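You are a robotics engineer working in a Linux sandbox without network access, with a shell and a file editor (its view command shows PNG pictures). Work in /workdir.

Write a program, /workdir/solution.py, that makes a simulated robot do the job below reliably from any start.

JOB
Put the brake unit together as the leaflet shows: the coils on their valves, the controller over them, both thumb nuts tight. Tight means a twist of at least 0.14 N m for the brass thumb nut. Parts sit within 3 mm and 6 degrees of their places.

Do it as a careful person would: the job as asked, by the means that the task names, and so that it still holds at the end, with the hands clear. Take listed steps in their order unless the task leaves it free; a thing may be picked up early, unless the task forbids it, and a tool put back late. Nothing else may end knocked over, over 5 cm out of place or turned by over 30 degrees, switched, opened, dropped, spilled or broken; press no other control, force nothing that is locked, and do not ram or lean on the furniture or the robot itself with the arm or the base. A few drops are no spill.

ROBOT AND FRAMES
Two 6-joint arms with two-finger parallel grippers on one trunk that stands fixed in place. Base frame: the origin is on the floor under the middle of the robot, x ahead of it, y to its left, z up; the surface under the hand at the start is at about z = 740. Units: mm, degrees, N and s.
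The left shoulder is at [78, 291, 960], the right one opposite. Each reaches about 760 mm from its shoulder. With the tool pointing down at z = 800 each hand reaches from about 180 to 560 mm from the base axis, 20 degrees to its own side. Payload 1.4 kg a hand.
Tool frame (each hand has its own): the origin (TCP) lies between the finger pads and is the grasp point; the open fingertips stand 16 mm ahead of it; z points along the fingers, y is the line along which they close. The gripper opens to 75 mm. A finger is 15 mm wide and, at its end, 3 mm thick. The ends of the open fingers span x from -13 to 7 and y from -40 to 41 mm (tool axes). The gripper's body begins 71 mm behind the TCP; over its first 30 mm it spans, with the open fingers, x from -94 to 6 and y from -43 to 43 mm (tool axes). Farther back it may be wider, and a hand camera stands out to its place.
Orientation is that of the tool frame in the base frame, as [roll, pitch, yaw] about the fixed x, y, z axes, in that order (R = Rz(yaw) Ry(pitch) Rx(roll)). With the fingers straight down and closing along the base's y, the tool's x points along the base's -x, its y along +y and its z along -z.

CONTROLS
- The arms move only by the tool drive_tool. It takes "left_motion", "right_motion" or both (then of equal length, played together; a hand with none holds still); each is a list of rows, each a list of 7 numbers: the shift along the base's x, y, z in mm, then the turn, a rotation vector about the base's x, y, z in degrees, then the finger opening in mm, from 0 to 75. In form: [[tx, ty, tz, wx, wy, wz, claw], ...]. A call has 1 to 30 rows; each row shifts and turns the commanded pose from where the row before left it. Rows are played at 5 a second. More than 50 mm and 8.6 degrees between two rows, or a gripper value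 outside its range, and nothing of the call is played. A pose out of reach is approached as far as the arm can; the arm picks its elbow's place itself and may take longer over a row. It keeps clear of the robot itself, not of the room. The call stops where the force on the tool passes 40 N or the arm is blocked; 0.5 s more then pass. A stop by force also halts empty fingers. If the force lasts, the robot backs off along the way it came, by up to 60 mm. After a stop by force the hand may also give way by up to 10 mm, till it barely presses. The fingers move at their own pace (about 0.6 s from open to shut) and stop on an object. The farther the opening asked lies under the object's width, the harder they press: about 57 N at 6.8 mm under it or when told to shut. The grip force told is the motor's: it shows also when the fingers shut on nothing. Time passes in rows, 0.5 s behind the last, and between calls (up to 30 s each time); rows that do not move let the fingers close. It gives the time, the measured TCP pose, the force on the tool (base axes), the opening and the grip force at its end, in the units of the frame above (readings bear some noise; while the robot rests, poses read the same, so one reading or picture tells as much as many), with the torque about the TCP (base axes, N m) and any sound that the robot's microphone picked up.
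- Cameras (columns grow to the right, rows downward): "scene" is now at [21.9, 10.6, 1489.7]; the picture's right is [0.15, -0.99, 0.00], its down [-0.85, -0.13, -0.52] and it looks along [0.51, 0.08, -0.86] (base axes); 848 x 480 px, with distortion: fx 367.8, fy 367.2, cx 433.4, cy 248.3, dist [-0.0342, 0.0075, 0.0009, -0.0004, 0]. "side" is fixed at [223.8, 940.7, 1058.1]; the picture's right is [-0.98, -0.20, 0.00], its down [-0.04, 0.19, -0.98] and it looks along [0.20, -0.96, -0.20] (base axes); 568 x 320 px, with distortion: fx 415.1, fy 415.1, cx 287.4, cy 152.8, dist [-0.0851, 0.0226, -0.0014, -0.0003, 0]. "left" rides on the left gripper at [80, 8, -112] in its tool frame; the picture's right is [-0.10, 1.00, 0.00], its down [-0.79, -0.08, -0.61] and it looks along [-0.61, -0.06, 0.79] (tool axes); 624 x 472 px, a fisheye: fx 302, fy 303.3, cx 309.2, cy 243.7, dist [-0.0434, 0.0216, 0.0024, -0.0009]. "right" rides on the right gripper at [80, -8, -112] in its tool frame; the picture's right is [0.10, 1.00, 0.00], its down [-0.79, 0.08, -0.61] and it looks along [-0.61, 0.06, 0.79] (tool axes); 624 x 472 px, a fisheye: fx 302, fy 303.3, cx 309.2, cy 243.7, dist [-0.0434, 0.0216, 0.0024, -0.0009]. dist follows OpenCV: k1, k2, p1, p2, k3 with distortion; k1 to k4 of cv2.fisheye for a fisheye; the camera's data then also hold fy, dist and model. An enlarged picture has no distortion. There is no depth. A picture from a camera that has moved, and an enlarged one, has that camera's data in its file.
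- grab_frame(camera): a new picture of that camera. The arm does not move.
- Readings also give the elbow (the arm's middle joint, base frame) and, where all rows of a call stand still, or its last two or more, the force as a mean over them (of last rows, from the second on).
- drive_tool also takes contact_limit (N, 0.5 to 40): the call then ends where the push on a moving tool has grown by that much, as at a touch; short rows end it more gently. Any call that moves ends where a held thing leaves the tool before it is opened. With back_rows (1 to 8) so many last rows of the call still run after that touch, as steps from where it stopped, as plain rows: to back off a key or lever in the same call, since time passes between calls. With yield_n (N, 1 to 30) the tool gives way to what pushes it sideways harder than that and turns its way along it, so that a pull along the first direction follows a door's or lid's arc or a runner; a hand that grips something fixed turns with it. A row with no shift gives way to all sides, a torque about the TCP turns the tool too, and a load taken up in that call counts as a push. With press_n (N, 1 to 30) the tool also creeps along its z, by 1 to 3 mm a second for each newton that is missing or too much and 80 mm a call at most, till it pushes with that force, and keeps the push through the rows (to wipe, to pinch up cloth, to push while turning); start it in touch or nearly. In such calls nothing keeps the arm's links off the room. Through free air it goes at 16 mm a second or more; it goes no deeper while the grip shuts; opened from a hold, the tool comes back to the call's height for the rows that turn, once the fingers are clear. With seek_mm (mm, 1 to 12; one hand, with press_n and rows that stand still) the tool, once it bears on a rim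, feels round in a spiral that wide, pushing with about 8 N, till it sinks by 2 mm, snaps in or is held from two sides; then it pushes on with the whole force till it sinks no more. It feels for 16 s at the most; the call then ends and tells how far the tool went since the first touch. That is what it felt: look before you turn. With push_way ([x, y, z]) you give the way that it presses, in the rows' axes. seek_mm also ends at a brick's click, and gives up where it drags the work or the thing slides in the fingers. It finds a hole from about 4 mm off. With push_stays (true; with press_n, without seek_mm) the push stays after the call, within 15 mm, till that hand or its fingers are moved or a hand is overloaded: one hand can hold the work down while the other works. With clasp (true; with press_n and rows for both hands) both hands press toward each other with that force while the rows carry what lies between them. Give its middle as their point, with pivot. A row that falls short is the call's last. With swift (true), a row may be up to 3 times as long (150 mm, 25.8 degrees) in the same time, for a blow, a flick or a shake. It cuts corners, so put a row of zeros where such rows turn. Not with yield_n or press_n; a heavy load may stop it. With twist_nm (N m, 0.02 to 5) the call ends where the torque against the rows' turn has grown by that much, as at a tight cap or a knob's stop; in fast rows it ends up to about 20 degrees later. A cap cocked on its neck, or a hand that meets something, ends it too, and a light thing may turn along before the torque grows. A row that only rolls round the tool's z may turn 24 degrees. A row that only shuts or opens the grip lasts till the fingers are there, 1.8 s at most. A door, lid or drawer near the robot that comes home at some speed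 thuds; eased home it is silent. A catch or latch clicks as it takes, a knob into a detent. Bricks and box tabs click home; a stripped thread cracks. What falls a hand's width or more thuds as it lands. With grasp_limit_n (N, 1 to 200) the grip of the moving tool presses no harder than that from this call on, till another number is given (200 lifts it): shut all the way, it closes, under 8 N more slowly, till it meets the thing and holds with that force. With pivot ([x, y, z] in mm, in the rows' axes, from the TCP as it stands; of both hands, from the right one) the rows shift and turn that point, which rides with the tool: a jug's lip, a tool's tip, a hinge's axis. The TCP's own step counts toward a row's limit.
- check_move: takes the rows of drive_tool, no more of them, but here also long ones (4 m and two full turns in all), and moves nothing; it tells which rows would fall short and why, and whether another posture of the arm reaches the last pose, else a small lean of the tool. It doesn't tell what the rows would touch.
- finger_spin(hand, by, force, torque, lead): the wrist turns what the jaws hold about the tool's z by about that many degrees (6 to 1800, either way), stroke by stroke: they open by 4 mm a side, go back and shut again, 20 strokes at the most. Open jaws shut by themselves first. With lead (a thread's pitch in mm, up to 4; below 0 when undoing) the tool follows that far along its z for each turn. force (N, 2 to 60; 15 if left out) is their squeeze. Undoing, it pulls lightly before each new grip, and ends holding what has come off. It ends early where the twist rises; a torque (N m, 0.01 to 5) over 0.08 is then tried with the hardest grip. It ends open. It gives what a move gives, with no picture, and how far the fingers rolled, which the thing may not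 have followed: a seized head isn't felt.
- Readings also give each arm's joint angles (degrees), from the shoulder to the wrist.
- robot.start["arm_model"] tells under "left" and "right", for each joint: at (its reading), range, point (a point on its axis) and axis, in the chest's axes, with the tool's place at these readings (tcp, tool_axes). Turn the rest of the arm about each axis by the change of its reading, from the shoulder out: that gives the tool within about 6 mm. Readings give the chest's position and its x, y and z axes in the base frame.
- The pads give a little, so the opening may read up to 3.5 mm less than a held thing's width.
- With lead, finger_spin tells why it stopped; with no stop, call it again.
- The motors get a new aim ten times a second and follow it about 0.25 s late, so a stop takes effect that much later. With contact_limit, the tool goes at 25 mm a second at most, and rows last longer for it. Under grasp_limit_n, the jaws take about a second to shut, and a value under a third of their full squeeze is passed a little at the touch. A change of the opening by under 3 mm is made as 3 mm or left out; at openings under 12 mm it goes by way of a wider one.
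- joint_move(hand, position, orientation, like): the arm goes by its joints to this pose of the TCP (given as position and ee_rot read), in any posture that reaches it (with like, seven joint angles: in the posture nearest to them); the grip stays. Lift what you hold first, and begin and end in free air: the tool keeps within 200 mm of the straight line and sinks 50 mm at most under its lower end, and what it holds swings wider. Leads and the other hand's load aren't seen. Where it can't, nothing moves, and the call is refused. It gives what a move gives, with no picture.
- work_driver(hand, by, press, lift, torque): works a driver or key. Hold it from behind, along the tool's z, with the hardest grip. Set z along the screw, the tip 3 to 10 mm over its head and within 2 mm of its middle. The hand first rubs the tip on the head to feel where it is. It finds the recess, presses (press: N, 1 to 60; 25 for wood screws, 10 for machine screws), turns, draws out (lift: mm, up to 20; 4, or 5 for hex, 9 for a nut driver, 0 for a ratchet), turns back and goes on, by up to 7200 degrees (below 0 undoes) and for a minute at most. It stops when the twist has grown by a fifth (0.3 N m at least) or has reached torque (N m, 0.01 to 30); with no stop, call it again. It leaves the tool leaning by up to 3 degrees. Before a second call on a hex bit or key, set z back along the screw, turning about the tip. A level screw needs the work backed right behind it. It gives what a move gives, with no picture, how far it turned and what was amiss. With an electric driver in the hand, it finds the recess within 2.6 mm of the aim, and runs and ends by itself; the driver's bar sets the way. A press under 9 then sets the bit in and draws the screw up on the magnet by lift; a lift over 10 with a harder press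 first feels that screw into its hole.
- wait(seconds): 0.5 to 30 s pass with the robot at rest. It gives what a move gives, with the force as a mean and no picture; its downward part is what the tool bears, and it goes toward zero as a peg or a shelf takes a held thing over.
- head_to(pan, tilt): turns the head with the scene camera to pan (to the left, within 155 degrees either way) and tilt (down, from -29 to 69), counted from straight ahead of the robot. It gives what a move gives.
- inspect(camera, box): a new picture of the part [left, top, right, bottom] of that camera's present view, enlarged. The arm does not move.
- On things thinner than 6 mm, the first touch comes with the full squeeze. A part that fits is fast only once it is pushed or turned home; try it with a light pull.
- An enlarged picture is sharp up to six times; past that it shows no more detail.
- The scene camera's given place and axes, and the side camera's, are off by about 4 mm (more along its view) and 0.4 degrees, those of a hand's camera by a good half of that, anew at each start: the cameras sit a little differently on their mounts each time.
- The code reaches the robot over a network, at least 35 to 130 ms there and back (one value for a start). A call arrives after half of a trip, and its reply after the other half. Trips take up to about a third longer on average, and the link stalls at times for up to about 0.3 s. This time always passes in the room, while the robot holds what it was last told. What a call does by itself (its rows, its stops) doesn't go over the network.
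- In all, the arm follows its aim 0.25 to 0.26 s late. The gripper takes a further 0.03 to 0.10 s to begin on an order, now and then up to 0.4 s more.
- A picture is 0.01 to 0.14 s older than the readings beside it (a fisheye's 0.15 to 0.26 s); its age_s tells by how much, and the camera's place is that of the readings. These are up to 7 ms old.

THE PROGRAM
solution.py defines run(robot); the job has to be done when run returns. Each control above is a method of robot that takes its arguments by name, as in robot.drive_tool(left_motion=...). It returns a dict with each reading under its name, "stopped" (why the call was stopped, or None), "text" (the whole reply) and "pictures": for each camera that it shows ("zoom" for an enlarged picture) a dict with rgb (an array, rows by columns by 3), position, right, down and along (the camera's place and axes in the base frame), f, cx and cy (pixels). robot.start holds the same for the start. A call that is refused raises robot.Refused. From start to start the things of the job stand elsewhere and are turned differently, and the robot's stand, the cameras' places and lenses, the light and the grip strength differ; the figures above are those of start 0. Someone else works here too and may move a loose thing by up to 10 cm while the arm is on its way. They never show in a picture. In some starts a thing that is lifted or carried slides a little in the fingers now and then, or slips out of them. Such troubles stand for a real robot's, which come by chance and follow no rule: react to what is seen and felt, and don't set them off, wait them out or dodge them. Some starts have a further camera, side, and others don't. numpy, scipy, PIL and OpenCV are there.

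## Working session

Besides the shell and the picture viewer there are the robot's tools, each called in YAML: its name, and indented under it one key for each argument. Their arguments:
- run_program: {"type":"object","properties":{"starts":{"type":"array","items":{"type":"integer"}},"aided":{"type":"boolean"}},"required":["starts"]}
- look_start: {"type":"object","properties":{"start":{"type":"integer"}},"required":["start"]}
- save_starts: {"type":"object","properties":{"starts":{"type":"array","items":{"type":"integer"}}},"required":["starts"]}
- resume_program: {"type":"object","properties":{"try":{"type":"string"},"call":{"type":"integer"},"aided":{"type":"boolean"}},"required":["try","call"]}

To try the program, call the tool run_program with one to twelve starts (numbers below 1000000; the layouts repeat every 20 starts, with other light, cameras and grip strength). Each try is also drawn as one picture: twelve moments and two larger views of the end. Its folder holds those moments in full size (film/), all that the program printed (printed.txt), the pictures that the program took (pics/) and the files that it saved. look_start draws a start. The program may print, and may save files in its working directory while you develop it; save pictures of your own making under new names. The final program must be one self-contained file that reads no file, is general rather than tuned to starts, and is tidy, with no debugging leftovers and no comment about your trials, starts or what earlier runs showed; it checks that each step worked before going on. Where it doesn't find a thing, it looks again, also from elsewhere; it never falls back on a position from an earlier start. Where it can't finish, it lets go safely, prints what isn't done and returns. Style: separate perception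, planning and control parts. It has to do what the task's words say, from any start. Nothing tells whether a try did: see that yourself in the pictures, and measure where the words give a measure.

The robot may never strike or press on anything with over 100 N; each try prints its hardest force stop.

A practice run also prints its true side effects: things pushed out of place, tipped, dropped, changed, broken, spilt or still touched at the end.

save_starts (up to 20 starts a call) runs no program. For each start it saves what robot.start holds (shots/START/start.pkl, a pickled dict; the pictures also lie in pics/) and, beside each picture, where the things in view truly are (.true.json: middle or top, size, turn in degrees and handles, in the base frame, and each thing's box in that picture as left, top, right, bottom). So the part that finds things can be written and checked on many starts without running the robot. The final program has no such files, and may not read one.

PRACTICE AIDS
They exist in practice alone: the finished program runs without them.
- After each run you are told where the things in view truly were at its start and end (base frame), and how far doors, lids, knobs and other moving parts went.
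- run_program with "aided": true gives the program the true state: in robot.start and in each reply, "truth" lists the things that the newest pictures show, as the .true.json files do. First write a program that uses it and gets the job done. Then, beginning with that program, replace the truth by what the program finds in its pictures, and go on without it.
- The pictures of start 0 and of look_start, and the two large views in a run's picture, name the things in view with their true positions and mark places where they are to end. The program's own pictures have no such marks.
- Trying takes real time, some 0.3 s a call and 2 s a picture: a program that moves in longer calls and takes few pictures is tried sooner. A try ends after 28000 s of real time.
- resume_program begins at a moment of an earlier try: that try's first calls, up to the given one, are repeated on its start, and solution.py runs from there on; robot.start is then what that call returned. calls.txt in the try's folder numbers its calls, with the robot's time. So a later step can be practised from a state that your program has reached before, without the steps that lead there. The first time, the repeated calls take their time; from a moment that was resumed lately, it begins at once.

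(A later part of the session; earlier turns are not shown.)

```bash
cd /workdir && cat src/30_vision.py src/40_cameras.py
```

```text
# =============================================================================
# Perception: pictures and the fitting of models to them
# =============================================================================

# Per material: its share of a usual picture; the mean of log(red / green), log(blue / green)
# and log(brightness) after white balance; and the lower triangle of their spread.
MATERIALS = {
    'table': (0.30, (-0.16, -0.16, 4.79), (0.025, 0.00, 0.025, 0.00, 0.01, 0.25)),
    'board': (0.30, (-0.41, 0.33, 4.47), (0.05, -0.02, 0.03, -0.02, 0.01, 0.27)),
    'blue': (0.02, (-0.43, 0.53, 4.40), (0.12, -0.06, 0.05, 0.15, 0.02, 0.28)),
    'yellow': (0.02, (0.19, -1.19, 4.64), (0.045, -0.16, 0.24, 0.04, 0.09, 0.35)),
    'copper': (0.02, (0.45, -0.55, 3.86), (0.10, -0.12, 0.20, 0.11, -0.06, 0.26)),
    'brass': (0.02, (0.25, -0.84, 4.54), (0.045, -0.04, 0.08, -0.02, 0.16, 0.26)),
    'brass side': (0.02, (-0.02, -0.60, 4.05), (0.13, -0.24, 0.14, 0.14, 0.03, 0.22)),
    'latch': (0.01, (0.29, -1.29, 4.54), (0.045, -0.25, 0.24, -0.14, 0.16, 0.40)),
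    'red': (0.01, (0.97, -0.01, 4.12), (0.20, -0.04, 0.12, -0.04, -0.14, 0.27)),
    'black': (0.08, (0.03, -0.05, 3.90), (0.05, -0.02, 0.045, 0.05, -0.02, 0.30)),
    'grey': (0.08, (0.02, -0.05, 5.05), (0.03, -0.01, 0.035, -0.04, 0.09, 0.30)),
    'white': (0.04, (0.03, -0.07, 5.25), (0.03, 0.00, 0.03, -0.02, 0.05, 0.32)),
    'ring': (0.02, (0.05, -0.18, 4.83), (0.10, -0.31, 0.11, 0.03, -0.05, 0.25)),
}
TABLE_COLOUR = np.array([110.0, 130.0, 110.0])


def colour_features(rgb):
    logs = np.log(rgb + 6.0)
    return np.stack([logs[..., 0] - logs[..., 1], logs[..., 2] - logs[..., 1],
                     np.log(rgb.mean(axis=-1) + 6.0)], axis=-1)


def material_evidence(rgb):
    """For each material, by how much (a log ratio) each pixel speaks for it."""
    features, likelihoods = colour_features(rgb), {}
    for name, (_, mean, triangle) in MATERIALS.items():
        spread = np.zeros((3, 3))
        spread[np.tril_indices(3)] = triangle
        offsets = (features - np.float32(mean)) @ np.linalg.inv(spread).T.astype(np.float32)
        likelihoods[name] = (1 + (offsets ** 2).sum(axis=-1) / 6) ** -4.5 / abs(np.linalg.det(spread))
    anything = sum(MATERIALS[name][0] * value for name, value in likelihoods.items()) + 0.01
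    return {name: np.clip(np.log(value / anything + 1e-6), -3, 3).astype(np.float32)
            for name, value in likelihoods.items()}


def camera_pose(picture):
    axes = np.column_stack([picture['right'], picture['down'], picture['along']])
    return frame(picture['position'], Rotation.from_matrix(axes).as_matrix())


def lens_pixels(lens, points):
    """Where points of the camera's frame fall in its plain, distorted picture."""
    x, y, z = np.atleast_2d(points).T
    off_axis, k = np.hypot(x, y) + 1e-9, lens.get('dist', np.zeros(4))
    if lens.get('model') == 'fisheye':
        r = np.arctan2(off_axis, z)
        r = r * (1 + k[0] * r ** 2 + k[1] * r ** 4 + k[2] * r ** 6 + k[3] * r ** 8)
    else:
        r = np.minimum(off_axis / np.maximum(z, 1e-3), 2.0)
        r = r * (1 + k[0] * r ** 2 + k[1] * r ** 4)
    return np.column_stack([lens['f'] * r * x / off_axis + lens['cx'],
                            lens.get('fy', lens['f']) * r * y / off_axis + lens['cy']])


class View:
    """An enlarged picture, the camera's pose, and the bodies known to block the sight."""

    def __init__(self, picture, pose, gains, blockers=()):
        self.rgb = picture['rgb'].astype(np.float32) * np.float32(gains)
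        self.f, self.centre = picture['f'], np.array([picture['cx'], picture['cy']])
        self.pose, self.blockers = pose, list(blockers)
        self.height, self.width = self.rgb.shape[:2]

    @property
    def eye(self):
        return place_of(self.pose)

    @cached_property
    def smooth(self):
        return cv2.GaussianBlur(self.rgb, (0, 0), 0.8)

    @cached_property
    def evidence(self):
        return material_evidence(self.smooth)

    @cached_property
    def blocked(self):
        """Marks the pixels in which a blocker, or its close surroundings, may show."""
        mask = np.zeros((self.height, self.width), np.uint8)
        for body in self.blockers:
            for solid in body.solids:
                outline = cv2.convexHull(np.int32(self.pixels(carried(body.pose, solid.corners))))
                cv2.fillConvexPoly(mask, outline, 1)
                cv2.polylines(mask, [outline], True, 1, 1 + int(self.f * 0.012))
        return mask

    def pixels(self, points):
        local = carried(inverse(self.pose), points)
        return self.f * local[..., :2] / np.maximum(local[..., 2:], 5.0) + self.centre

    def rays(self, pixels):
        flat = (np.asarray(pixels, float) - self.centre) / self.f
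        return unit(np.concatenate([flat, np.ones_like(flat[..., :1])], axis=-1)) @ self.pose[:3, :3].T

    def on_level(self, pixels, z):
        rays = self.rays(pixels)
        return self.eye + rays * (z - self.eye[2]) / rays[..., 2:]

    def scale(self, point):
        """Pixels per mm at a point."""
        return self.f / max(carried(inverse(self.pose), point)[2], 20.0)

    def shows(self, pixels, margin=3):
        x, y = np.moveaxis(np.int32(np.clip(pixels, -1e4, 1e4)), -1, 0)
        inside = (x >= margin) & (x < self.width - margin) & (y >= margin) & (y < self.height - margin)
        return inside & (self.blocked[y.clip(0, self.height - 1), x.clip(0, self.width - 1)] == 0)


def sampled(image, pixels):
    pixels = np.float32(pixels)
    return cv2.remap(image, pixels[..., 0], pixels[..., 1], cv2.INTER_LINEAR, borderMode=cv2.BORDER_REPLICATE)


def painted(view, body, cells, others=()):
    """The body's solids as the camera would see them: the grid of pixels, and a solid for each."""
    low, high = body.bounds
    corners = view.pixels([(x, y, z) for x in (low[0], high[0]) for y in (low[1], high[1])
                           for z in (low[2], high[2])])
    (left, top), (right, bottom) = corners.min(axis=0), corners.max(axis=0)
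    left, top = max(left, -view.width), max(top, -view.height)
    right, bottom = min(right, 2 * view.width), min(bottom, 2 * view.height)
    grid = np.stack(np.meshgrid(np.arange(left, max(right, left + cells), cells),
                                np.arange(top, max(bottom, top + cells), cells)), axis=-1)
    rays = view.rays(grid.reshape(-1, 2))
    reach, numbers = body.hit(view.eye, rays)
    for other in others:
        numbers[other.hit(view.eye, rays)[0] < reach] = -1
    return grid, numbers.reshape(grid.shape[:2])


def colour_match(view, body, others=()):
    """The evidence for the body's colours: its sum (in mm squared), and its mean over what shows."""
    size = np.linalg.norm(np.subtract(*body.bounds))
    scale = view.scale(place_of(body.pose))
    step = max(1.0, size * scale / 110)
    grid, numbers = painted(view, body, step, others)
    shown, total, count = view.shows(grid), 0.0, 0
    for number, solid in enumerate(body.solids):
        where = shown & (numbers == number)
        if solid.colour and where.any():
            x, y = np.int32(grid[where] + 0.5).T
            total += view.evidence[solid.colour][y, x].sum()
            count += len(x)
    return total * (step / scale) ** 2, total / max(count, 1)


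def colour_search(view, solids, poses, reach, others=()):
    """Slides each pose across the picture, by `reach` mm at most, to where the colours fit best.

    Returns (score, pose) pairs, the best first.
    """
    size = np.linalg.norm(np.subtract(*Body(solids, np.eye(4)).bounds))
    middle = place_of(poses[0])
    cell = max(1.0, view.scale(middle) * max(size / 90, 0.9))
    span = int(np.ceil(reach * view.scale(middle) / cell))
    maps = {colour: cv2.blur(view.evidence[colour] * (view.blocked == 0), (int(cell) | 1,) * 2)
            for colour in {solid.colour for solid in solids} - {None}}
    results = []
    for pose in poses:
        grid, numbers = painted(view, Body(solids, pose), cell, others)
        corner = grid[0, 0] - span * cell
        window = np.array([[cell, 0, corner[0]], [0, cell, corner[1]]])
        extent = (grid.shape[1] + 2 * span, grid.shape[0] + 2 * span)
        scores = np.zeros((2 * span + 1, 2 * span + 1), np.float32)
        for colour, image in maps.items():
            stencil = np.isin(numbers, [i for i, solid in enumerate(solids) if solid.colour == colour])
            if stencil.any():
                patch = cv2.warpAffine(image, window, extent, flags=cv2.INTER_LINEAR | cv2.WARP_INVERSE_MAP)
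                scores += cv2.matchTemplate(patch, np.float32(stencil), cv2.TM_CCORR)
        row, column = np.unravel_index(scores.argmax(), scores.shape)
        pixel = view.pixels(place_of(pose))
        swing = turn_onto(view.rays(pixel), view.rays(pixel + cell * (np.array([column, row]) - span)))
        place = place_of(turned(pose, swing, view.eye))
        area = (cell / view.scale(middle)) ** 2
        results.append((float(scores.max()) * area, frame(place, pose[:3, :3])))
    return sorted(results, key=lambda result: -result[0])


def visible_edges(view, body, step, others):
    """Points on the body's edges that the camera should see, with their normals in the picture."""
    eye = carried(inverse(body.pose), view.eye)
    pieces = [piece for solid in body.solids for piece in solid.edges(eye, step)]
    points = carried(body.pose, np.vstack([piece[0] for piece in pieces]))
    ways = np.vstack([piece[1] for piece in pieces]) @ body.pose[:3, :3].T
    pixels = view.pixels(points)
    keep = view.shows(pixels)
    points, ways, pixels = points[keep], ways[keep], pixels[keep]
    reach, rays = np.linalg.norm(points - view.eye, axis=1), unit(points - view.eye)
    keep = body.hit(view.eye, rays)[0] > reach - 0.6
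    for other in others:
        keep &= other.hit(view.eye, rays)[0] > reach - 0.6
    along = unit(view.pixels(points + 0.1 * ways) - pixels)
    return points[keep], pixels[keep], (along @ [[0, -1], [1, 0]])[keep]


def find_edges(view, body, pixels, normals, span):
    """Looks along each normal for the edge that fits best: its offset, and its strength (0 to 1)."""
    offsets = np.arange(-span - 3, span + 4)
    path = pixels[:, None] + offsets[None, :, None] * normals[:, None]
    along = normals[:, None] @ [[0, 1], [-1, 0]]
    profile = sum(sampled(view.smooth, path + side * along) for side in (-1.2, 0, 1.2)) / 3
    change = profile[:, 4:-2] - profile[:, 2:-4]
    shade = change.mean(axis=2, keepdims=True)
    contrast = np.sqrt(shade[..., 0] ** 2 + 3 * ((change - shade) ** 2).mean(axis=2))
    contrast /= profile.mean(axis=(1, 2))[:, None] + 25
    contrast *= view.shows(path[:, 3:-3])
    merit = np.sqrt(contrast) * np.exp(-0.5 * (offsets[3:-3] / (span + 1.0)) ** 2)
    colours = np.array([solid.colour or '' for solid in body.solids] + [''])
    for side, part in ((-1, slice(0, -6)), (1, slice(6, None))):
        beside = colours[body.hit(view.eye, view.rays(pixels + side * 2.5 * normals))[1]]
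        for colour in set(beside) - {''}:
            rows = beside == colour
            merit[rows] *= 0.35 + 0.65 / (1 + np.exp(-1.5 * sampled(view.evidence[colour], path[rows, part])))
    peaks = (contrast[:, 1:-1] >= contrast[:, :-2]) & (contrast[:, 1:-1] > contrast[:, 2:])
    best = (merit[:, 1:-1] * peaks).argmax(axis=1) + 1
    rows = np.arange(len(best))
    before, peak, after = (contrast[rows, best + i] for i in (-1, 0, 1))
    fraction = np.clip(0.5 * (before - after) / (before - 2 * peak + after - 1e-9), -1, 1)
    strength = np.clip((peak - 0.012) / 0.05, 0, 1) * peaks[rows, best - 1]
    return offsets[3:-3][best] + fraction, strength


@dataclass
class Fit:
    pose: np.ndarray
    support: float = 0.0  # the share of the expected edges that was found in place
    colour: float = -3.0  # the mean evidence for the expected colours
    score: float = -1e9  # the summed evidence for them
    doubt: float = np.inf  # how far off the position may be, in mm


def fit_edges(view, solids, pose, reach, others=(), sway=20.0, rise=50.0):
    """Moves the pose until the model's edges lie on the picture's, which are within `reach` mm.

    It is held to its first tilt by `sway` degrees and to its first height by `rise` mm.
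    """
    first, scale = pose, view.scale(place_of(pose))
    size = np.linalg.norm(np.subtract(*Body(solids, np.eye(4)).bounds))
    step = max(2.0 / scale, size / 130)
    widest = max(reach * scale, 3.0)
    is_round = all(isinstance(solid, Round) for solid in solids)
    stiffness = 1 / np.array([50, 50, rise, sway, sway, 20.0]) ** 2
    for span in np.int32(np.ceil(np.r_[widest, np.geomspace(widest, 3, 4), 3])):
        body = Body(solids, pose)
        points, pixels, normals = visible_edges(view, body, step, others)
        if len(points) < 20:
            return Fit(pose)
        offsets, strength = find_edges(view, body, pixels, normals, span)
        goals, local = pixels + offsets[:, None] * normals, carried(inverse(pose), points)
        for tolerance in np.maximum(span * np.array([0.7, 0.4, 0.25, 0.2]), 0.7):
            points = carried(pose, local)
            misses = ((goals - view.pixels(points)) * normals).sum(axis=1)
            pull = np.column_stack([((view.pixels(points + 0.01 * axis) - view.pixels(points)) * normals)
                                    .sum(axis=1) / 0.01 for axis in (X, Y, Z)])
            twist = np.radians(np.cross(points - place_of(pose), pull))
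            if is_round:
                twist -= np.outer(twist @ axis_of(pose), axis_of(pose))
            jacobian = np.hstack([pull, twist])
            weights = 0.3 * strength / (1 + (misses / tolerance) ** 2) ** 2
            strayed = np.r_[place_of(pose) - place_of(first), turn_vector(pose[:3, :3] @ first[:3, :3].T)]
            normal_matrix = jacobian.T @ (jacobian * weights[:, None]) + np.diag(stiffness)
            move = np.linalg.solve(normal_matrix, jacobian.T @ (weights * misses) - stiffness * strayed)
            if is_round:
                move[3:] -= (move[3:] @ axis_of(pose)) * axis_of(pose)
            pose = frame(place_of(pose) + move[:3], turn(move[3:]) @ pose[:3, :3])
    support = float(np.mean(strength * np.exp(-0.5 * (misses / 1.1) ** 2)))
    score, colour = colour_match(view, Body(solids, pose), others)
    doubt = float(np.sqrt(np.trace(np.linalg.inv(normal_matrix)[:3, :3])))
    return Fit(pose, support, colour, score, doubt)


def locate(view, solids, guesses, reach, others=(), enough=0.75):
    """The best fit near any of the guesses, whose positions may be `reach` mm off."""
    size = np.linalg.norm(np.subtract(*Body(solids, np.eye(4)).bounds))
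    if size > 100 and reach > 6:
        sight = unit(place_of(guesses[0]) - view.eye)
        guesses = [shifted(turned(guess, turn(Z, spin), place_of(guess)), sight * depth)
                   for guess in guesses for spin in (0, -4, 4) for depth in np.linspace(-reach, reach, 5)]
    best = Fit(guesses[0])
    for _, pose in colour_search(view, solids, guesses, reach, others)[:6]:
        fit = fit_edges(view, solids, pose, 1 + size / 60, others)
        if 0.2 < fit.support < enough:
            fit = fit_edges(view, solids, fit.pose, 1 + size / 60, others)
        best = max(best, fit, key=lambda fit: fit.support)
        if best.support > enough:
            break
    return best


class Camera:
    """One of the robot's cameras, with its colours balanced on the table in front of the robot."""

    def __init__(self, robot, name, table_points):
        self.robot, self.name = robot, name
        self.lens = robot.grab_frame(camera=name)['pictures'][name]
        self.pose = camera_pose(self.lens)
        self.size = np.array(self.lens['rgb'].shape[1::-1])
        pixels = lens_pixels(self.lens, carried(inverse(self.pose), table_points))
        x, y = np.int32(pixels[((pixels > 0) & (pixels < self.size - 1)).all(axis=1)]).T
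        self.gains = TABLE_COLOUR / np.median(self.lens['rgb'][y, x] + 1.0, axis=0)

    def view(self, points, blockers=(), correction=np.eye(4)):
        """An enlarged picture that shows the points, as far as they are in sight."""
        pixels = lens_pixels(self.lens, carried(inverse(self.pose), points)).clip(0, self.size)
        low, high = pixels.min(axis=0), pixels.max(axis=0)
        half = np.clip((high - low) / 2, self.size / 12, self.size * 0.45)
        if self.lens.get('model') == 'fisheye':
            half = np.full(2, min(half.max(), self.size.min() * 0.45))
        middle = np.clip((low + high) / 2, half, self.size - half - 1)
        box = [int(value) for value in (*(middle - half), *(middle + half))]
        picture = self.robot.inspect(camera=self.name, box=box)['pictures']['zoom']
        return View(picture, correction @ camera_pose(picture), self.gains, blockers)


def around(point, radius):
    return point + radius * np.vstack([np.eye(3), -np.eye(3)])


def table_patch(ys):
    """Points of the bare table just ahead of the robot."""
    return np.array([(x, y, 740) for x in range(230, 380, 10) for y in range(*ys, 10)], float)
```

```bash
cd /workdir && cat src/50_arm.py src/70_hand.py
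```

```text
# =============================================================================
# Planning: reach, clearance and routes
# =============================================================================

SHOULDERS = {'left': np.array([60.0, 300, 960]), 'right': np.array([60.0, -300, 960])}
SHOULDER_OFFSET, UPPER_ARM, FOREARM, ELBOW_OFFSET, WRIST = 20.0, 264.0, 252.24, 13.76, 74.0
WRIST_IN_TOOL = np.array([-44, 0, -166.3])
DOWN = np.diag([-1.0, 1, -1])
PARKED = {'left': frame((250, 460, 980), DOWN), 'right': frame((250, -400, 980), DOWN)}
PLATFORM = Body([Box((-300, 165), (-420, 420), (700, 870))], np.eye(4))
TRAVEL_CLEARANCE = 28.0


def posture_of(side, pose):
    """The arm's swing, its wrist's radius and height, and the hand's pitch, sway and roll."""
    wrist = carried(pose, WRIST_IN_TOOL) - SHOULDERS[side]
    swing = heading(wrist)
    hand = turn(Z, -swing) @ pose[:3, :3] @ DOWN
    pitch, roll = np.arctan2(hand[0, 2], hand[2, 2]), np.arctan2(hand[1, 0], hand[1, 1])
    sway = -np.arcsin(np.clip(hand[1, 2], -1, 1))
    return np.array([swing, np.hypot(*wrist[:2]) - SHOULDER_OFFSET + WRIST * np.sin(pitch),
                     wrist[2] + WRIST * np.cos(pitch), *np.degrees([pitch, sway, roll])])


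def pose_of(side, posture):
    swing, radius, height, pitch, sway, roll = posture
    rotation = turn(Z, swing) @ turn(Y, pitch) @ turn(X, sway) @ turn(Z, roll) @ DOWN
    wrist = np.array([radius + SHOULDER_OFFSET, 0, height]) - turn(Y, pitch) @ Z * WRIST
    return frame(SHOULDERS[side] + turn(Z, swing) @ wrist - rotation @ WRIST_IN_TOOL, rotation)


def slack(side, pose):
    """How far the arm is from its nearest limit, in mm, with 2 mm to a degree."""
    _, radius, height, pitch, sway, roll = posture_of(side, pose)
    span = max(np.hypot(radius, height), 20.0)
    if span >= UPPER_ARM + FOREARM:
        return UPPER_ARM + FOREARM - span
    bend = np.degrees(np.arccos((span ** 2 - UPPER_ARM ** 2 - FOREARM ** 2) / (2 * UPPER_ARM * FOREARM)))
    rise = np.arccos((span ** 2 + UPPER_ARM ** 2 - FOREARM ** 2) / (2 * UPPER_ARM * span))
    shoulder, elbow = 90 - np.degrees(np.arctan2(height, radius) + rise), bend + ELBOW_OFFSET
    wrist = pitch - shoulder - elbow + 180
    margins = (shoulder + 60, 160 - elbow, 88 - abs(wrist), 88 - abs(sway), 118 - abs(roll))
    return min(UPPER_ARM + FOREARM - span, radius - 100, 2 * min(margins))


def padded(solids, step, padding):
    """Points on the solids, each with the room that it is to be given."""
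    points = np.vstack([(solid if isinstance(solid, Hull) else solid.hull()).skin(step) for solid in solids])
    return np.column_stack([points, np.full(len(points), padding)])


@lru_cache
def hand_skin(opening):
    fingers = finger_solids(opening)
    camera = Hull([(x, y, z) for x in (72, 102) for y in (-22, 22) for z in (-138, -106)]
                  + [(0, y, z) for y in (-12, 12) for z in (-130, -90)])
    return np.vstack([padded(fingers[0::3], 3.5, 0), padded(fingers[1::3], 8, 2),
                      padded(fingers[2::3] + [Box((-95, 6), (-46, 46), (-105, -71)), camera], 16, 6),
                      padded([Round(45, (-220, -105), at=frame((-44, 0, 0)))], 28, 12)])


@lru_cache
def part_skin(kind):
    return padded([s for s in SHAPES[kind] if np.ptp(s.corners[:, 2]) > 1], 7 if kind == 'controller' else 4, 0)


def skin_of(opening, kind=None, held=None):
    """The hand and the part that it holds, as padded points in the tool frame."""
    skin = hand_skin(round(opening))
    if kind:
        part = part_skin(kind)
        skin = np.vstack([skin, np.column_stack([carried(held, part[:, :3]), part[:, 3]])])
    return skin


def room(pose, skin, obstacles, horizon=TRAVEL_CLEARANCE):
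    """The least gap between the skin, at this pose, and the obstacles."""
    points = carried(pose, skin[:, :3])
    low, high, least = points.min(axis=0) - horizon - 12, points.max(axis=0) + horizon + 12, horizon
    for body in obstacles:
        if (body.bounds[0] < high).all() and (body.bounds[1] > low).all():
            least = min(least, (body.clearance(points, horizon + 12) - skin[:, 3]).min())
    return least


def backed_off(side, pose, rise):
    """The pose lifted, and drawn toward the shoulder if that is needed to keep it in reach."""
    inward = unit((SHOULDERS[side] - place_of(pose)) * [1, 1, 0])
    options = [shifted(pose, rise * Z + back * inward) for back in np.linspace(0, rise, 6)]
    return max(options, key=lambda option: min(slack(side, option), 12))


def stand_off(side, pose, skin, obstacles, least=40):
    """The nearest pose above this one at which the arm's errors can do no harm."""
    for rise in range(least, 150, 12):
        raised = backed_off(side, pose, rise)
        if room(raised, skin, obstacles) >= TRAVEL_CLEARANCE:
            break
    return raised


def sweep(side, start, goal):
    """Poses from start to goal along which the arm's joints move evenly."""
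    a, b = posture_of(side, start), posture_of(side, goal)
    count = 1 + int(max(np.abs(b - a) @ [0, 0, 0, 1, 1, 1] / 14, abs(b[5] - a[5]) / 7,
                        abs(b[0] - a[0]) / 4, distance(start, goal) / 35))
    return [pose_of(side, a + (b - a) * (i + 1) / count) for i in range(count)]


def route(side, start, goal, skin, obstacles):
    """The lowest way from start to goal that is well clear of the obstacles, or else the clearest."""
    middle = frame(SHOULDERS[side] * [1, 0.75, 1] + [290, 0, 0], DOWN)
    detours = [[]] + [[backed_off(side, start, rise), backed_off(side, goal, rise)] for rise in (35, 70, 110)]
    detours += [[backed_off(side, start, rise), middle, backed_off(side, goal, rise)] for rise in (50, 120)]
    wanted = min(room(start, skin, obstacles), room(goal, skin, obstacles)) - 3
    best = (-np.inf, None)
    for stops in ([start] + detour + [goal] for detour in detours):
        poses = [pose for a, b in zip(stops, stops[1:]) for pose in sweep(side, a, b)]
        if min(slack(side, pose) for pose in poses) >= min(2, slack(side, start)):
            least = min(room(pose, skin, obstacles) for pose in poses)
            best = max(best, (least, poses), key=lambda option: option[0])
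            if least >= wanted:
                break
    return best[1]


# =============================================================================
# Control: the hands
# =============================================================================

FULL_GRIP, FULL_OPENING = 200, 75.0


class Trouble(Exception):
    """A step did not go as planned."""


class Hand:
    """An arm with its gripper and camera. All of its poses are in the terms of its own readings."""

    def __init__(self, robot, side):
        self.robot, self.side = robot, side
        self.note(robot.start)
        self.command, self.opening = self.pose, min(self.gap, FULL_OPENING)
        self.kind = self.held = self.camera = self.mount = None
        self.true_mount = np.eye(4)

    def note(self, reply):
        def reading(name):
            return reply[f'{self.side}_{name}']
        self.pose = frame(reading('position'), Rotation.from_euler('xyz', reading('ee_rot'), degrees=True).as_matrix())
        self.gap, self.force, self.moment = reading('finger_gap'), reading('contact_force'), reading('moment')

    @property
    def skin(self):
        return skin_of(self.gap, self.kind, self.held)

    @property
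    def lag(self):
        """How far the tool is from its command."""
        return place_of(self.pose) - place_of(self.command)

    def move(self, poses, opening=None, pace=40.0, rest=2, **limits):
        """Commands the poses in turn, `pace` mm a row. Tells whether the move ran to its end."""
        if opening is not None:
            self.opening = float(np.clip(opening, 0, FULL_OPENING))
        steps = [self.command]
        for goal in poses:
            start = steps[-1]
            swing = np.linalg.norm(turn_vector(goal[:3, :3] @ start[:3, :3].T))
            count = 1 + int(max(distance(start, goal) / pace, swing / 8.2))
            steps += [blend(start, goal, (i + 1) / count) for i in range(count)]
        steps += [steps[-1]] * rest
        for first in range(0, len(steps) - 1, 30):
            chunk = steps[first:first + 31]
            rows = [[*map(float, place_of(b) - place_of(a)), *map(float, turn_vector(b[:3, :3] @ a[:3, :3].T)),
                     self.opening] for a, b in zip(chunk, chunk[1:])]
            reply = self.robot.drive_tool(**{f'{self.side}_motion': rows}, **limits)
            self.note(reply)
            self.command = chunk[-1]
            if reply['stopped'] or 'short' in reply['text']:
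                self.command = self.pose
                return False
        return True

    def travel(self, goal, obstacles, opening=None):
        for _ in range(2):
            skin = self.skin if opening is None else skin_of(opening)
            poses = route(self.side, self.command, goal, skin, obstacles)
            if poses and self.move(poses, opening):
                return
            self.move([backed_off(self.side, self.pose, 30)], pace=15)
        raise Trouble(f'the {self.side} arm could not get through')

    def correct(self, goal, share=1.0, **options):
        """Moves the command by what the tool lacks of the goal."""
        swing = turn_vector(goal[:3, :3] @ self.pose[:3, :3].T)
        place = place_of(self.command) + share * (place_of(goal) - place_of(self.pose))
        return self.move([frame(place, turn(swing, share) @ self.command[:3, :3])], **options)

    def settle(self, goal, tolerance, tries=4):
        for _ in range(tries):
            if distance(self.pose, goal) > tolerance:
                self.correct(goal, 0.75, rest=1)

    def start_camera(self):
        self.camera = Camera(self.robot, self.side, table_patch((200, 420) if self.side == 'left' else (-420, -200)))
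        self.mount = inverse(self.pose) @ self.camera.pose

    def view(self, points):
        self.camera.pose = self.pose @ self.mount
        return self.camera.view(points, [Body(finger_solids(self.gap), self.pose)],
                                self.pose @ self.true_mount @ inverse(self.pose))
```

```bash
cd /workdir && cat dev/xl.py dev/ex4.py dev/ex5.py dev/ex7.py dev/ex8.py dev/dbg.py dev/s.py dev/data.py dev/ex2.py dev/t_hand.py dev/build.py
```

```text
def toolR(yaw,tilt,side=0): return turn(Z,yaw)@turn(Y,-tilt)@turn(X,side)@DOWN
def up(T,d): return shifted(T,Z*d)
def aligned(obj,tool):
    z=axis_of(obj);y=unit(np.cross(z,np.cross(tool[:3,1],z)));return frame(place_of(obj),np.column_stack([np.cross(y,z),y,z]))
def grasp(top,depth,tilt):
    R=toolR(0,tilt);return frame(Z*(top-depth)-R@np.array([-1,0,16]),R)
def setup(robot):
    L,R=Hand(robot,'left'),Hand(robot,'right')
    for h in (L,R): h.travel(PARKED[h.side],[PLATFORM]);h.start_camera()
    robot.head_to(pan=0,tilt=58)
    return L,R,truth(robot)
def truth(robot): return [dict(t,kind=kind(t['name'])) for t in robot.inspect(camera='scene',box=[200,100,650,380])['truth']]
def find(h,solids,guess,radius,reach,others=(),view=None):
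    h.v=view or h.view(around(place_of(guess),radius));f=locate(h.v,solids,[guess],reach,others)
    if f.support<0.7: f=max(f,locate(h.v,solids,[f.pose],15,others),key=lambda f:f.support)
    return f.pose
def pick_round(h,k,P,yaw,tilt,depth,obs,force=15):
    top=11 if k!='nut' else 7;G=grasp(top,depth,tilt);obj=frame(P,turn(Z,yaw))
    h.travel(backed_off(h.side,obj@G,60),obs,44)
    obj=aligned(find(h,SHAPES[k],obj,40,25),h.pose)
    h.move([up(obj@G,14)]);obj=aligned(find(h,SHAPES[k],obj,25,6),h.pose)
    h.move([obj@G],pace=8);h.settle(obj@G,1.2,2)
    h.move([],0,grasp_limit_n=force)
    h.move([up(h.command,30)],pace=10)
    h.kind=k;h.held=inverse(h.pose)@aligned(find(h,SHAPES[k],h.pose@inverse(G),25,6),h.pose)
    return G
def run(robot):
    L,R=H(robot,'left'),H(robot,'right');T=survey(robot,L,R)
    B=frame(np.array([t for t in T if t['kind']=='block'][0]['centre'])+[-28,0,3]);done=[]
    for k in COILS:
      for (x,y),t in zip(VALVES[k],[t for t in T if t['kind']==k]):
        h=L;P=np.array(t['centre']);seat=frame((x,y,11));S=B@seat
        yaw=heading(P-BASE['left']);yaw2=heading(place_of(S)-BASE['left'])
        for tilt in range(10,50,5):
            G=grasp(11,13,tilt)
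            if ik('left',up(frame(P,turn(Z,yaw))@G,50))[0]<495 and ik('left',up(S@frame(rotation=turn(Z,yaw2))@G,70))[0]<495: break
        print('=====',k,P,'tilt',tilt,'yaw',yaw,yaw2)
        held=pick_round(h,k,P,yaw,tilt,13)
        seat=seat@frame(rotation=turn(Z,yaw2))
        hov=up(B@seat@inverse(held),65)
        h.go(frame([*place_of(h.command)[:2],890],h.command[:3,:3]),frame([*place_of(hov)[:2],890],hov[:3,:3]),hov,hold=2,say='hover')
        def oth(b): return [Body(SHAPES[k],h.pose@held)]+[Body(SHAPES[kk],b@ss) for kk,ss in done]
        b=h.find(BLOCK,B,95,22,'block',oth(B))
        h.go(b@up(seat,32)@inverse(held),hold=2,say='near')
        held=inverse(h.pose)@aligned(h.find(SHAPES[k],h.pose@held,25,4,'held'),h.pose)
        b=h.find(BLOCK,b,95,4,'block',oth(b))
        h.settle(b@up(seat,29)@inverse(held))
        b=h.find(BLOCK,b,95,4,'block',oth(b))
        h.go(shifted(h.command,-axis_of(b)*8),step=3,hold=1,say='in8')
        h.go(shifted(h.command,-axis_of(b)*10),step=3,hold=1,say='in18',contact_limit=10)
        b=h.find(BLOCK,b,95,4,'block',oth(b))
        c=h.find(SHAPES[k],h.pose@held,25,4,'held');print('   coil in block',place_of(inverse(b)@c)-place_of(seat),'tilt',angle_between(axis_of(b),axis_of(c)))
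        h.go(h.command,gap=29,hold=3,say='open')
        h.go(up(h.command,45),hold=2,say='up')
        c=h.find(SHAPES[k],b@seat,25,10,'placed');h.tell(k)
        done.append((k,seat))
    L.go(up(L.command,50),frame([250,460,980],DOWN))
SAVE='all'
def run(robot):
    L,R,T=setup(robot)
    B=frame((494.5,60,794));obs=[PLATFORM,Body(BLOCK,B),Body(BOARD,B)]
    t=[t for t in T if t['kind']=='controller'][0];C=frame(np.array(t['centre'])+[0,0,7.5],turn(Z,t['yaw']+90));k='controller';h=R
    seat=frame((0,0,32));tilt=42
    G=frame(rotation=turn(Z,90))@grasp(17,17-2.5-6*np.sin(np.radians(tilt)),tilt)
    h.travel(backed_off('right',C@G,70),obs+[Body(SHAPES[k],C)],45)
    c=find(h,SHAPES[k],C,100,25)
    h.move([up(c@G,20)]);c=find(h,SHAPES[k],c,100,6)
    h.move([c@G],pace=8);h.settle(c@G,1.2,3);c=find(h,SHAPES[k],c,100,6)
    h.move([],0,grasp_limit_n=200)
    h.move([up(h.command,30)],pace=10)
    h.kind=k;h.held=inverse(h.pose)@find(h,SHAPES[k],h.pose@inverse(G),100,6)
    h.travel(frame([400,-60,930],toolR(90,70)),obs)
    h.held=inverse(h.pose)@find(h,SHAPES[k],h.pose@h.held,100,6)
    L.travel(frame([400,150,930],toolR(-90,45)),obs)
    find(L,SHAPES[k],h.pose@h.held,110,25)
    L.travel(frame([410,90,930],toolR(-80,35)),obs)
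    find(L,SHAPES[k],h.pose@h.held,110,25)
    L.travel(frame([400,200,950],toolR(-90,35)),obs);L.travel(PARKED['left'],obs)
    h.travel(backed_off('right',B@seat@inverse(h.held),75),obs)
    h.held=inverse(h.pose)@find(h,SHAPES[k],h.pose@h.held,100,6)
    def oth(b): return [Body(SHAPES[k],h.pose@h.held)]+[Body(SHAPES[kk],b@frame((x,y,11))) for kk in COILS for x,y in VALVES[kk]]
    b=find(h,BLOCK,B,110,25,oth(B))
    assert distance(b,B)<35
    h.move([b@up(seat,52)@inverse(h.held)],pace=10)
    def rel():
        nonlocal b
        b=find(h,BLOCK,b,110,4,oth(b));h.held=inverse(h.pose)@find(h,SHAPES[k],h.pose@h.held,100,4,view=h.v)
        print('rel',place_of(inverse(b@seat)@h.pose@h.held),turn_vector((inverse(b@seat)@h.pose@h.held)[:3,:3]))
    rel()
    robot.inspect(camera='scene',box=[330,150,470,230])
    h.settle(b@up(seat,45)@inverse(h.held),0.7);rel()
    h.settle(b@up(seat,44)@inverse(h.held),0.7);rel()
    for i in range(9):
        h.move([shifted(h.command,-axis_of(b)*5)],pace=2.5,rest=1,contact_limit=10);rel()
    h.move([],40,rest=3)
    h.move([up(h.command,50)]);h.kind=None
    h.travel(PARKED['right'],obs)
    robot.inspect(camera='scene',box=[330,150,470,230])
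def run(robot):
    L,R,T=setup(robot)
    C=frame((494.5,60,826));B=up(C,-32);obs=[PLATFORM,Body(BLOCK,B),Body(BOARD,B),Body(SHAPES['controller'],C)]
    h=R;k='nut';tilt=25;x,y=STUDS[1];G=grasp(7,8,tilt)
    yaw=heading(carried(C,[x,y,0])-SHOULDERS['right']);half=50;z=3
    def seat(a,z=0): return frame((x,y,7+z),turn(Z,yaw+a))
    LAST=[[]]
    class W:
        def __getattr__(s,n): return getattr(robot,n)
        def inspect(s,**k):
            r=robot.inspect(**k);LAST[0]=r.get('truth') or [];return r
    h.camera.robot=W()
    def rel(c,reach=5):
        c=find(h,SHAPES['controller'],c,90,reach,[Body(SHAPES[k],c@seat(0,z))])
        n=aligned(find(h,SHAPES[k],c@seat(0,z),25,4),h.pose)
        r=inverse(c@frame((x,y,7)))@n;print('REL',place_of(r),'in tool',place_of(inverse(h.pose)@n),[(t['centre'],t['yaw'],t['tilt']) for t in LAST[0] if 'nut' in t['name'] and t['centre'][2]>800])
        return c,place_of(r)[2]
    h.travel(backed_off('right',C@seat(-half)@G,60),obs,40)
    b,z=rel(C,25);h.move([b@seat(-half,z+15)@G],pace=15);b,z=rel(b);h.move([b@seat(-half,z)@G],pace=15);b,z=rel(b);a=b
    def at(s): return blend(a,b,s)@seat(half-2*half*s,z)@G
    for i in range(15):
        h.move([at(1-j/13) for j in range(14)],rest=1)
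        if i<2: a,z=rel(a,10);h.settle(at(0),1.2,2)
        h.move([],0,grasp_limit_n=10 if i<13 else 15)
        if z>0.4: h.move([at(j/13) for j in range(1,14)],rest=1)
        else:
            for j in range(1,11):
                h.move([at(j/10)],rest=2);print('      Mz',h.r['right_moment'],h.r['right_joint angles'],h.r['text'][h.r['text'].find('sound')-20:][:100] if 'sound' in h.r['text'] else '')
        h.move([],40,rest=2)
        b,z=rel(b)
    h.move([up(h.command,50)])
    h.travel(PARKED['right'],obs)
    robot.inspect(camera='scene',box=[330,150,470,230])
SAVE=False
def run(robot):
    h=Hand(robot,'right');h.start_camera()
    C=frame((494.5,60,826));k='nut';tilt=25;x,y=STUDS[1];G=grasp(7,8,tilt)
    yaw=heading(carried(C,[x,y,0])-SHOULDERS['right']);half=50;z=0.5
    def seat(a,z=0): return frame((x,y,7+z),turn(Z,yaw+a))
    def rel(c,reach=5): return find(h,SHAPES['controller'],c,90,reach,[Body(SHAPES[k],c@seat(0,z))])
    def yawt(): return [(t['centre'],t['yaw']) for t in robot.inspect(camera='right',box=[250,150,400,300])['truth'] if 'nut' in t['name'] and t['centre'][2]>800]
    a=b=rel(h.pose@inverse(seat(half,z)@G),10)
    def at(s): return blend(a,b,s)@seat(half-2*half*s,z)@G
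    h.move([at(j/13) for j in range(14)],42,rest=1);b=rel(b,10)
    for i in range(3):
        h.move([at(1-j/13) for j in range(14)],rest=1)
        h.move([],0,grasp_limit_n=200)
        for j in range(1,21):
            ok=_move(h,[at(j/20)],rest=3);r=h.r
            print('%3d'%(j*5),yawt(),'F',np.array(r.get('right_mean force')),'M',r['right_moment'],'lag',h.lag,turn_vector(h.pose[:3,:3]@h.command[:3,:3].T),h.gap,r['right_grip_force'],{k:v for k,v in r.items() if 'sound' in k or 'heard' in k} or '',r['stopped'] or '')
            if not ok:break
        print(r['text'])
        h.move([],42,rest=2)
        if not ok: break
    h.move([up(h.command,50)])
# ---- dev-only logging ----
import pickle,time
np.set_printoptions(precision=1,suppress=True,linewidth=200)
COUNT=[0];SAVE=True
def overlay(view,bodies,text='',others=()):
    im=np.clip(view.rgb,0,255).astype(np.uint8)[:,:,::-1].copy()
    for b in bodies:
        _,px,_=visible_edges(view,b,4/view.scale(place_of(b.pose)),others)
        for p in px:
            x,y=int(round(p[0])),int(round(p[1]))
            if 0<=x<im.shape[1] and 0<=y<im.shape[0]: im[y,x]=(255,0,255) if b is bodies[0] else (255,255,0)
    for i,t in enumerate(text.split('\n')): cv2.putText(im,t,(2,im.shape[0]-8-18*i),0,0.6,(255,255,255),1,cv2.LINE_AA)
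    return im
def name_of(solids): return 'block' if solids is BLOCK else next((k for k,v in SHAPES.items() if v is solids),'?')
_locate=locate
def locate(view,solids,guesses,reach,others=(),**k):
    t=time.time();f=_locate(view,solids,guesses,reach,others,**k);g=guesses[0];COUNT[0]+=1
    print('  #%d'%COUNT[0],name_of(solids),'r%g sup %.2f col %.1f doubt %.2f'%(reach,f.support,f.colour,f.doubt),'d',place_of(f.pose)-place_of(g),'rot',turn_vector(f.pose[:3,:3]@g[:3,:3].T),'%.1fs'%(time.time()-t))
    if SAVE:
        cv2.imwrite('o%03d.jpg'%COUNT[0],overlay(view,[Body(solids,f.pose)],'%d %s %.2f'%(COUNT[0],name_of(solids),f.support),others=others))
        if f.support<0.7 or SAVE=='all':
            pickle.dump(dict(rgb=cv2.imencode('.png',np.clip(view.rgb,0,255).astype(np.uint8))[1],f=view.f,centre=view.centre,pose=view.pose,blockers=[(b.solids[0].corners[0,1]*-2,b.pose) for b in view.blockers],
             name=name_of(solids),guesses=guesses,reach=reach,others=[(name_of(o.solids),o.pose) for o in others],fit=f.pose,k=k),open('v%03d.pkl'%COUNT[0],'wb'))
    return f
_note=Hand.note
def note(s,r): s.r=r;_note(s,r)
Hand.note=note
_move=Hand.move
def move(s,poses,*a,**k):
    import sys
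    ok=_move(s,poses,*a,**k);r=s.r;f=sys._getframe(1);who=f.f_code.co_name+'<'+f.f_back.f_code.co_name
    print('   ',s.side[0],who,'t%.1f'%r['time_s'],place_of(s.pose),'lag',s.lag,turn_vector(s.pose[:3,:3]@s.command[:3,:3].T),'F',np.array(s.force),'M',np.round(np.array(s.moment)*100),'gap',s.gap,r[s.side+'_grip_force'],*[v for k,v in r.items() if 'sound' in k and v],'' if ok else 'NOT OK '+str(r['stopped'] or r['text'][:300]))
    return ok
Hand.move=move
def kind(n): return 'yellow' if 'yellow' in n else 'blue' if 'blue valve' in n else 'nut' if 'nut' in n else 'controller' if 'contr' in n else 'block' if 'block' in n else 'other'
import sys,time,pickle,glob,json; sys.path.insert(0,'/workdir/dev')
import build
open('/tmp/sol_src.py','w').write(build.source()); sys.path.insert(0,'/tmp')
from sol_src import *
import sol_src
from mont import mont
np.set_printoptions(precision=2,suppress=True,linewidth=200)
def overlay(view,bodies,text='',crop=None,size=None,others=()):
    im=np.clip(view.rgb,0,255).astype(np.uint8)[:,:,::-1].copy()
    im[view.blocked>0]=(im[view.blocked>0]*0.6+np.array([0,40,0])).astype(np.uint8)
    k=1
    if crop is not None:
        c=view.pixels(place_of(bodies[0].pose));r=crop*view.scale(place_of(bodies[0].pose));k=size/(2*r);o=c-r
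        im=cv2.warpAffine(im,np.array([[k,0,-o[0]*k],[0,k,-o[1]*k]]),(size,size),flags=cv2.INTER_LINEAR if k>1 else cv2.INTER_AREA)
    else: o=np.zeros(2)
    for b in bodies:
        _,px,_=visible_edges(view,b,4/k/view.scale(place_of(b.pose)),others)
        for p in (px-o)*k:
            x,y=int(round(p[0])),int(round(p[1]))
            if 0<=x<im.shape[1] and 0<=y<im.shape[0]: im[y,x]=(255,0,255) if b is bodies[0] else (255,255,0)
    for i,t in enumerate(text.split('\n')): cv2.putText(im,t,(2,11+12*i),0,0.36,(255,255,255),1,cv2.LINE_AA)
    return im
def solids_of(n): return BLOCK if n=='block' else SHAPES[n]
def loadv(p):
    d=pickle.load(open(p,'rb'))
    v=View(dict(rgb=cv2.imdecode(d['rgb'],1),f=d['f'],cx=d['centre'][0],cy=d['centre'][1]),d['pose'],[1,1,1],[Body(finger_solids(g),P) for g,P in d['blockers']])
    d['others']=[Body(solids_of(n),P) for n,P in d['others'] if n!='?']
    return v,d
import pickle,glob,cv2,numpy as np
def load(path):
    d=pickle.load(open(path,'rb'))
    for m in d['meta']: m['pic']['rgb']=cv2.imdecode(m['pic']['rgb'],1)
    return d
def sets(): return {int(p.split('start')[1].split('/')[0]):load(p) for p in sorted(glob.glob('runs/00[56]_start*/data.pkl'))}
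def run(robot):
    A={h:Arm(robot,h) for h in('left','right')};L,R=A['left'],A['right']
    meta=[]
    def snap(cam,box,tag,a=None):
        r=robot.inspect(camera=cam,box=[int(v) for v in box]);z=r['pictures']['zoom']
        meta.append(dict(tag=tag,pic=z,truth=r.get('truth'),cam=cam,read={k:v for k,v in (a.r if a else {}).items() if k not in('pictures','text','truth')}))
    L.go([250,460,980],DOWN,say=False);R.go([250,-400,980],DOWN,say=False)
    robot.head_to(pan=0,tilt=58)
    r=robot.grab_frame(camera='scene');sc=r['pictures']['scene']
    meta.append(dict(tag='scene',pic=sc,truth=r['truth'],cam='scene'))
    T=robot.start['truth']+r['truth']
    def area(x0,x1,y0,y1):
        u=project(sc,np.array([[x,y,z] for x in(x0,x1) for y in(y0,y1) for z in(740,790)]));return [*u.min(0),*u.max(0)]
    snap('scene',area(240,700,-450,480),'all')
    T=T+(meta[-1]['truth'] or [])
    for xs in((240,480),(460,700)):
        for ys in((0,480),(-450,30)): snap('scene',area(*xs,*ys),'tile')
    things={}
    for t in T+[t for m in meta for t in m['truth'] or []]: things[(t['name'],tuple(t['centre']))]=t
    def view(h,P,up,half,tag,dyaw=0,dt=0,gap=40):
        a=A[h];p=np.array(P,float)+[0,0,up];yaw=np.degrees(np.arctan2(*(p-BASE[h])[1::-1]))+dyaw
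        for tilt in range(5,60,5):
            if ik(h,p,toolR(yaw,tilt))['d']<495:break
        Rt=toolR(yaw,tilt+dt)
        a.go([*a.p[:2],max(a.p[2],890)],say=False,step=40);a.go([*p[:2],max(p[2],890)],Rt,gap=gap,say=False,step=40,ang=8);a.go(p,hold=2,say=False)
        pp,RR=pose(a.r,h);c=robot.start['pictures'][h];p0,R0=pose(robot.start,h)
        u=project(c,p0+R0@RR.T@(np.array(P)-pp))[0]
        snap(h,[u[0]-half,max(0,u[1]-half),u[0]+half,u[1]+half],tag,a);meta[-1]['target']=P
    blk=[t for t in things.values() if 'block' in t['name']]
    for t in things.values():
        if 'coil' in t['name']: view('left',t['centre'],50,65,t['name'])
    if blk:
        b=np.array(blk[0]['centre'])+[-28,0,3]
        view('left',b,85,115,'block',gap=22);view('left',b+[0,20,0],80,115,'block',dyaw=35,dt=10,gap=22);view('left',b+[0,0,0],85,115,'block',dyaw=-40,dt=5,gap=22)
    L.go([*L.p[:2],900],say=False);L.go([250,460,980],DOWN,say=False,step=40)
    for t in things.values():
        if 'nut' in t['name']: view('right',t['centre'],50,65,t['name'])
        if 'controller' in t['name']: view('right',t['centre'],80,115,t['name'])
    if blk:
        view('right',b,85,115,'block',gap=22);view('right',b+[0,-20,0],80,115,'block',dyaw=-35,dt=10,gap=22);view('right',b,85,115,'block',dyaw=40,dt=5,gap=22)
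    for m in meta: m['pic']=dict(m['pic'],rgb=cv2.imencode('.png',m['pic']['rgb'])[1])
    pickle.dump(dict(meta=meta,things=list(things.values())),open('data.pkl','wb'))
from s import *; from data import sets
def gains(d,cam):
    px=[]
    for m in d['meta']:
        if m['cam']!=cam or m['tag'] in('scene',): continue
        a=m['pic']['rgb'][::4,::4].reshape(-1,3).astype(float)+1
        if cam=='scene':
            if m['tag']=='all': return TABLE_COLOUR/np.median(m['pic']['rgb'][320:420,200:650].reshape(-1,3),axis=0)
            continue
        u=np.log(a[:,0]/a[:,1]);v=np.log(a[:,2]/a[:,1]);px.append(a[(u<-0.02)&(v<0.03)&(u+v<-0.2)&(a[:,1]>50)])
    return TABLE_COLOUR/np.median(np.vstack(px),axis=0)
def kind(n): return 'yellow' if 'yellow' in n else 'blue' if 'blue valve' in n else 'nut' if 'nut' in n else 'controller' if 'contr' in n else 'block'
def hand_view(m,g):
    h=m['cam'];r=m['read'];tool=frame(r[h+'_position'],Rotation.from_euler('xyz',r[h+'_ee_rot'],degrees=True).as_matrix())
    return View(m['pic'],camera_pose(m['pic']),g,[Body(finger_solids(r[h+'_finger_gap']),tool)])
def axes(tilt):
    return [Z] if tilt==0 else [turn(Z,a)@turn(Y,tilt)@Z for a in range(0,360,20)]
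if __name__=='__main__':
  out=[];ims={'small':[],'big':[]}
  for s,d in sets().items():
    G={c:gains(d,c) for c in('left','right')}
    for i,m in enumerate(d['meta']):
        if m['cam']=='scene': continue
        v=hand_view(m,G[m['cam']]);k=kind(m['tag']);t0=time.time()
        t=[t for t in d['things'] if ('block' in t['name'] if k=='block' else t['centre']==m['target'])][0]
        if k=='block': sol=BLOCK;P=[frame(np.array(t['centre'])+[-28,0,3])];reach=4
        elif k=='controller': sol=SHAPES[k];P=[frame(np.array(t['centre'])+[0,0,7.5],turn(Z,t['yaw']+90)@turn_onto(Z,a)) for a in axes(t['tilt'])];reach=4
        else: sol=SHAPES[k];P=[frame(t['centre'],turn_onto(Z,a)) for a in axes(t['tilt'])];reach=1.5
        f=locate(v,sol,P,22)
        e=place_of(f.pose)-place_of(P[0]);tilt=angle_between(axis_of(f.pose),Z)
        out.append(dict(s=s,i=i,k=k,pose=f.pose,g=G[m['cam']],support=f.support,ref=P[0]))
        txt='%d.%d s%.2f c%.1f d%.2f\n%s\nt%.1f/%d %.1fs'%(s,i,f.support,f.colour,f.doubt,e.round(0),tilt,t['tilt'],time.time()-t0)
        big=k in('block','controller')
        ims['big' if big else 'small'].append(overlay(v,[Body(sol,f.pose)],txt,90 if big else 20,240 if big else 160))
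  pickle.dump(out,open('dev/fits.pkl','wb'))
  mont(ims['small'],'view/a.png',11);mont(ims['big'],'view/b.png',7)
import glob,sys
def source(): return ''.join(open(f).read() for f in sorted(glob.glob('/workdir/src/*.py')))
if __name__=='__main__':
    open('/workdir/solution.py','w').write(source().rstrip()+'\n'+''.join('\n\n'+open(f).read() for f in sys.argv[1:]))
```

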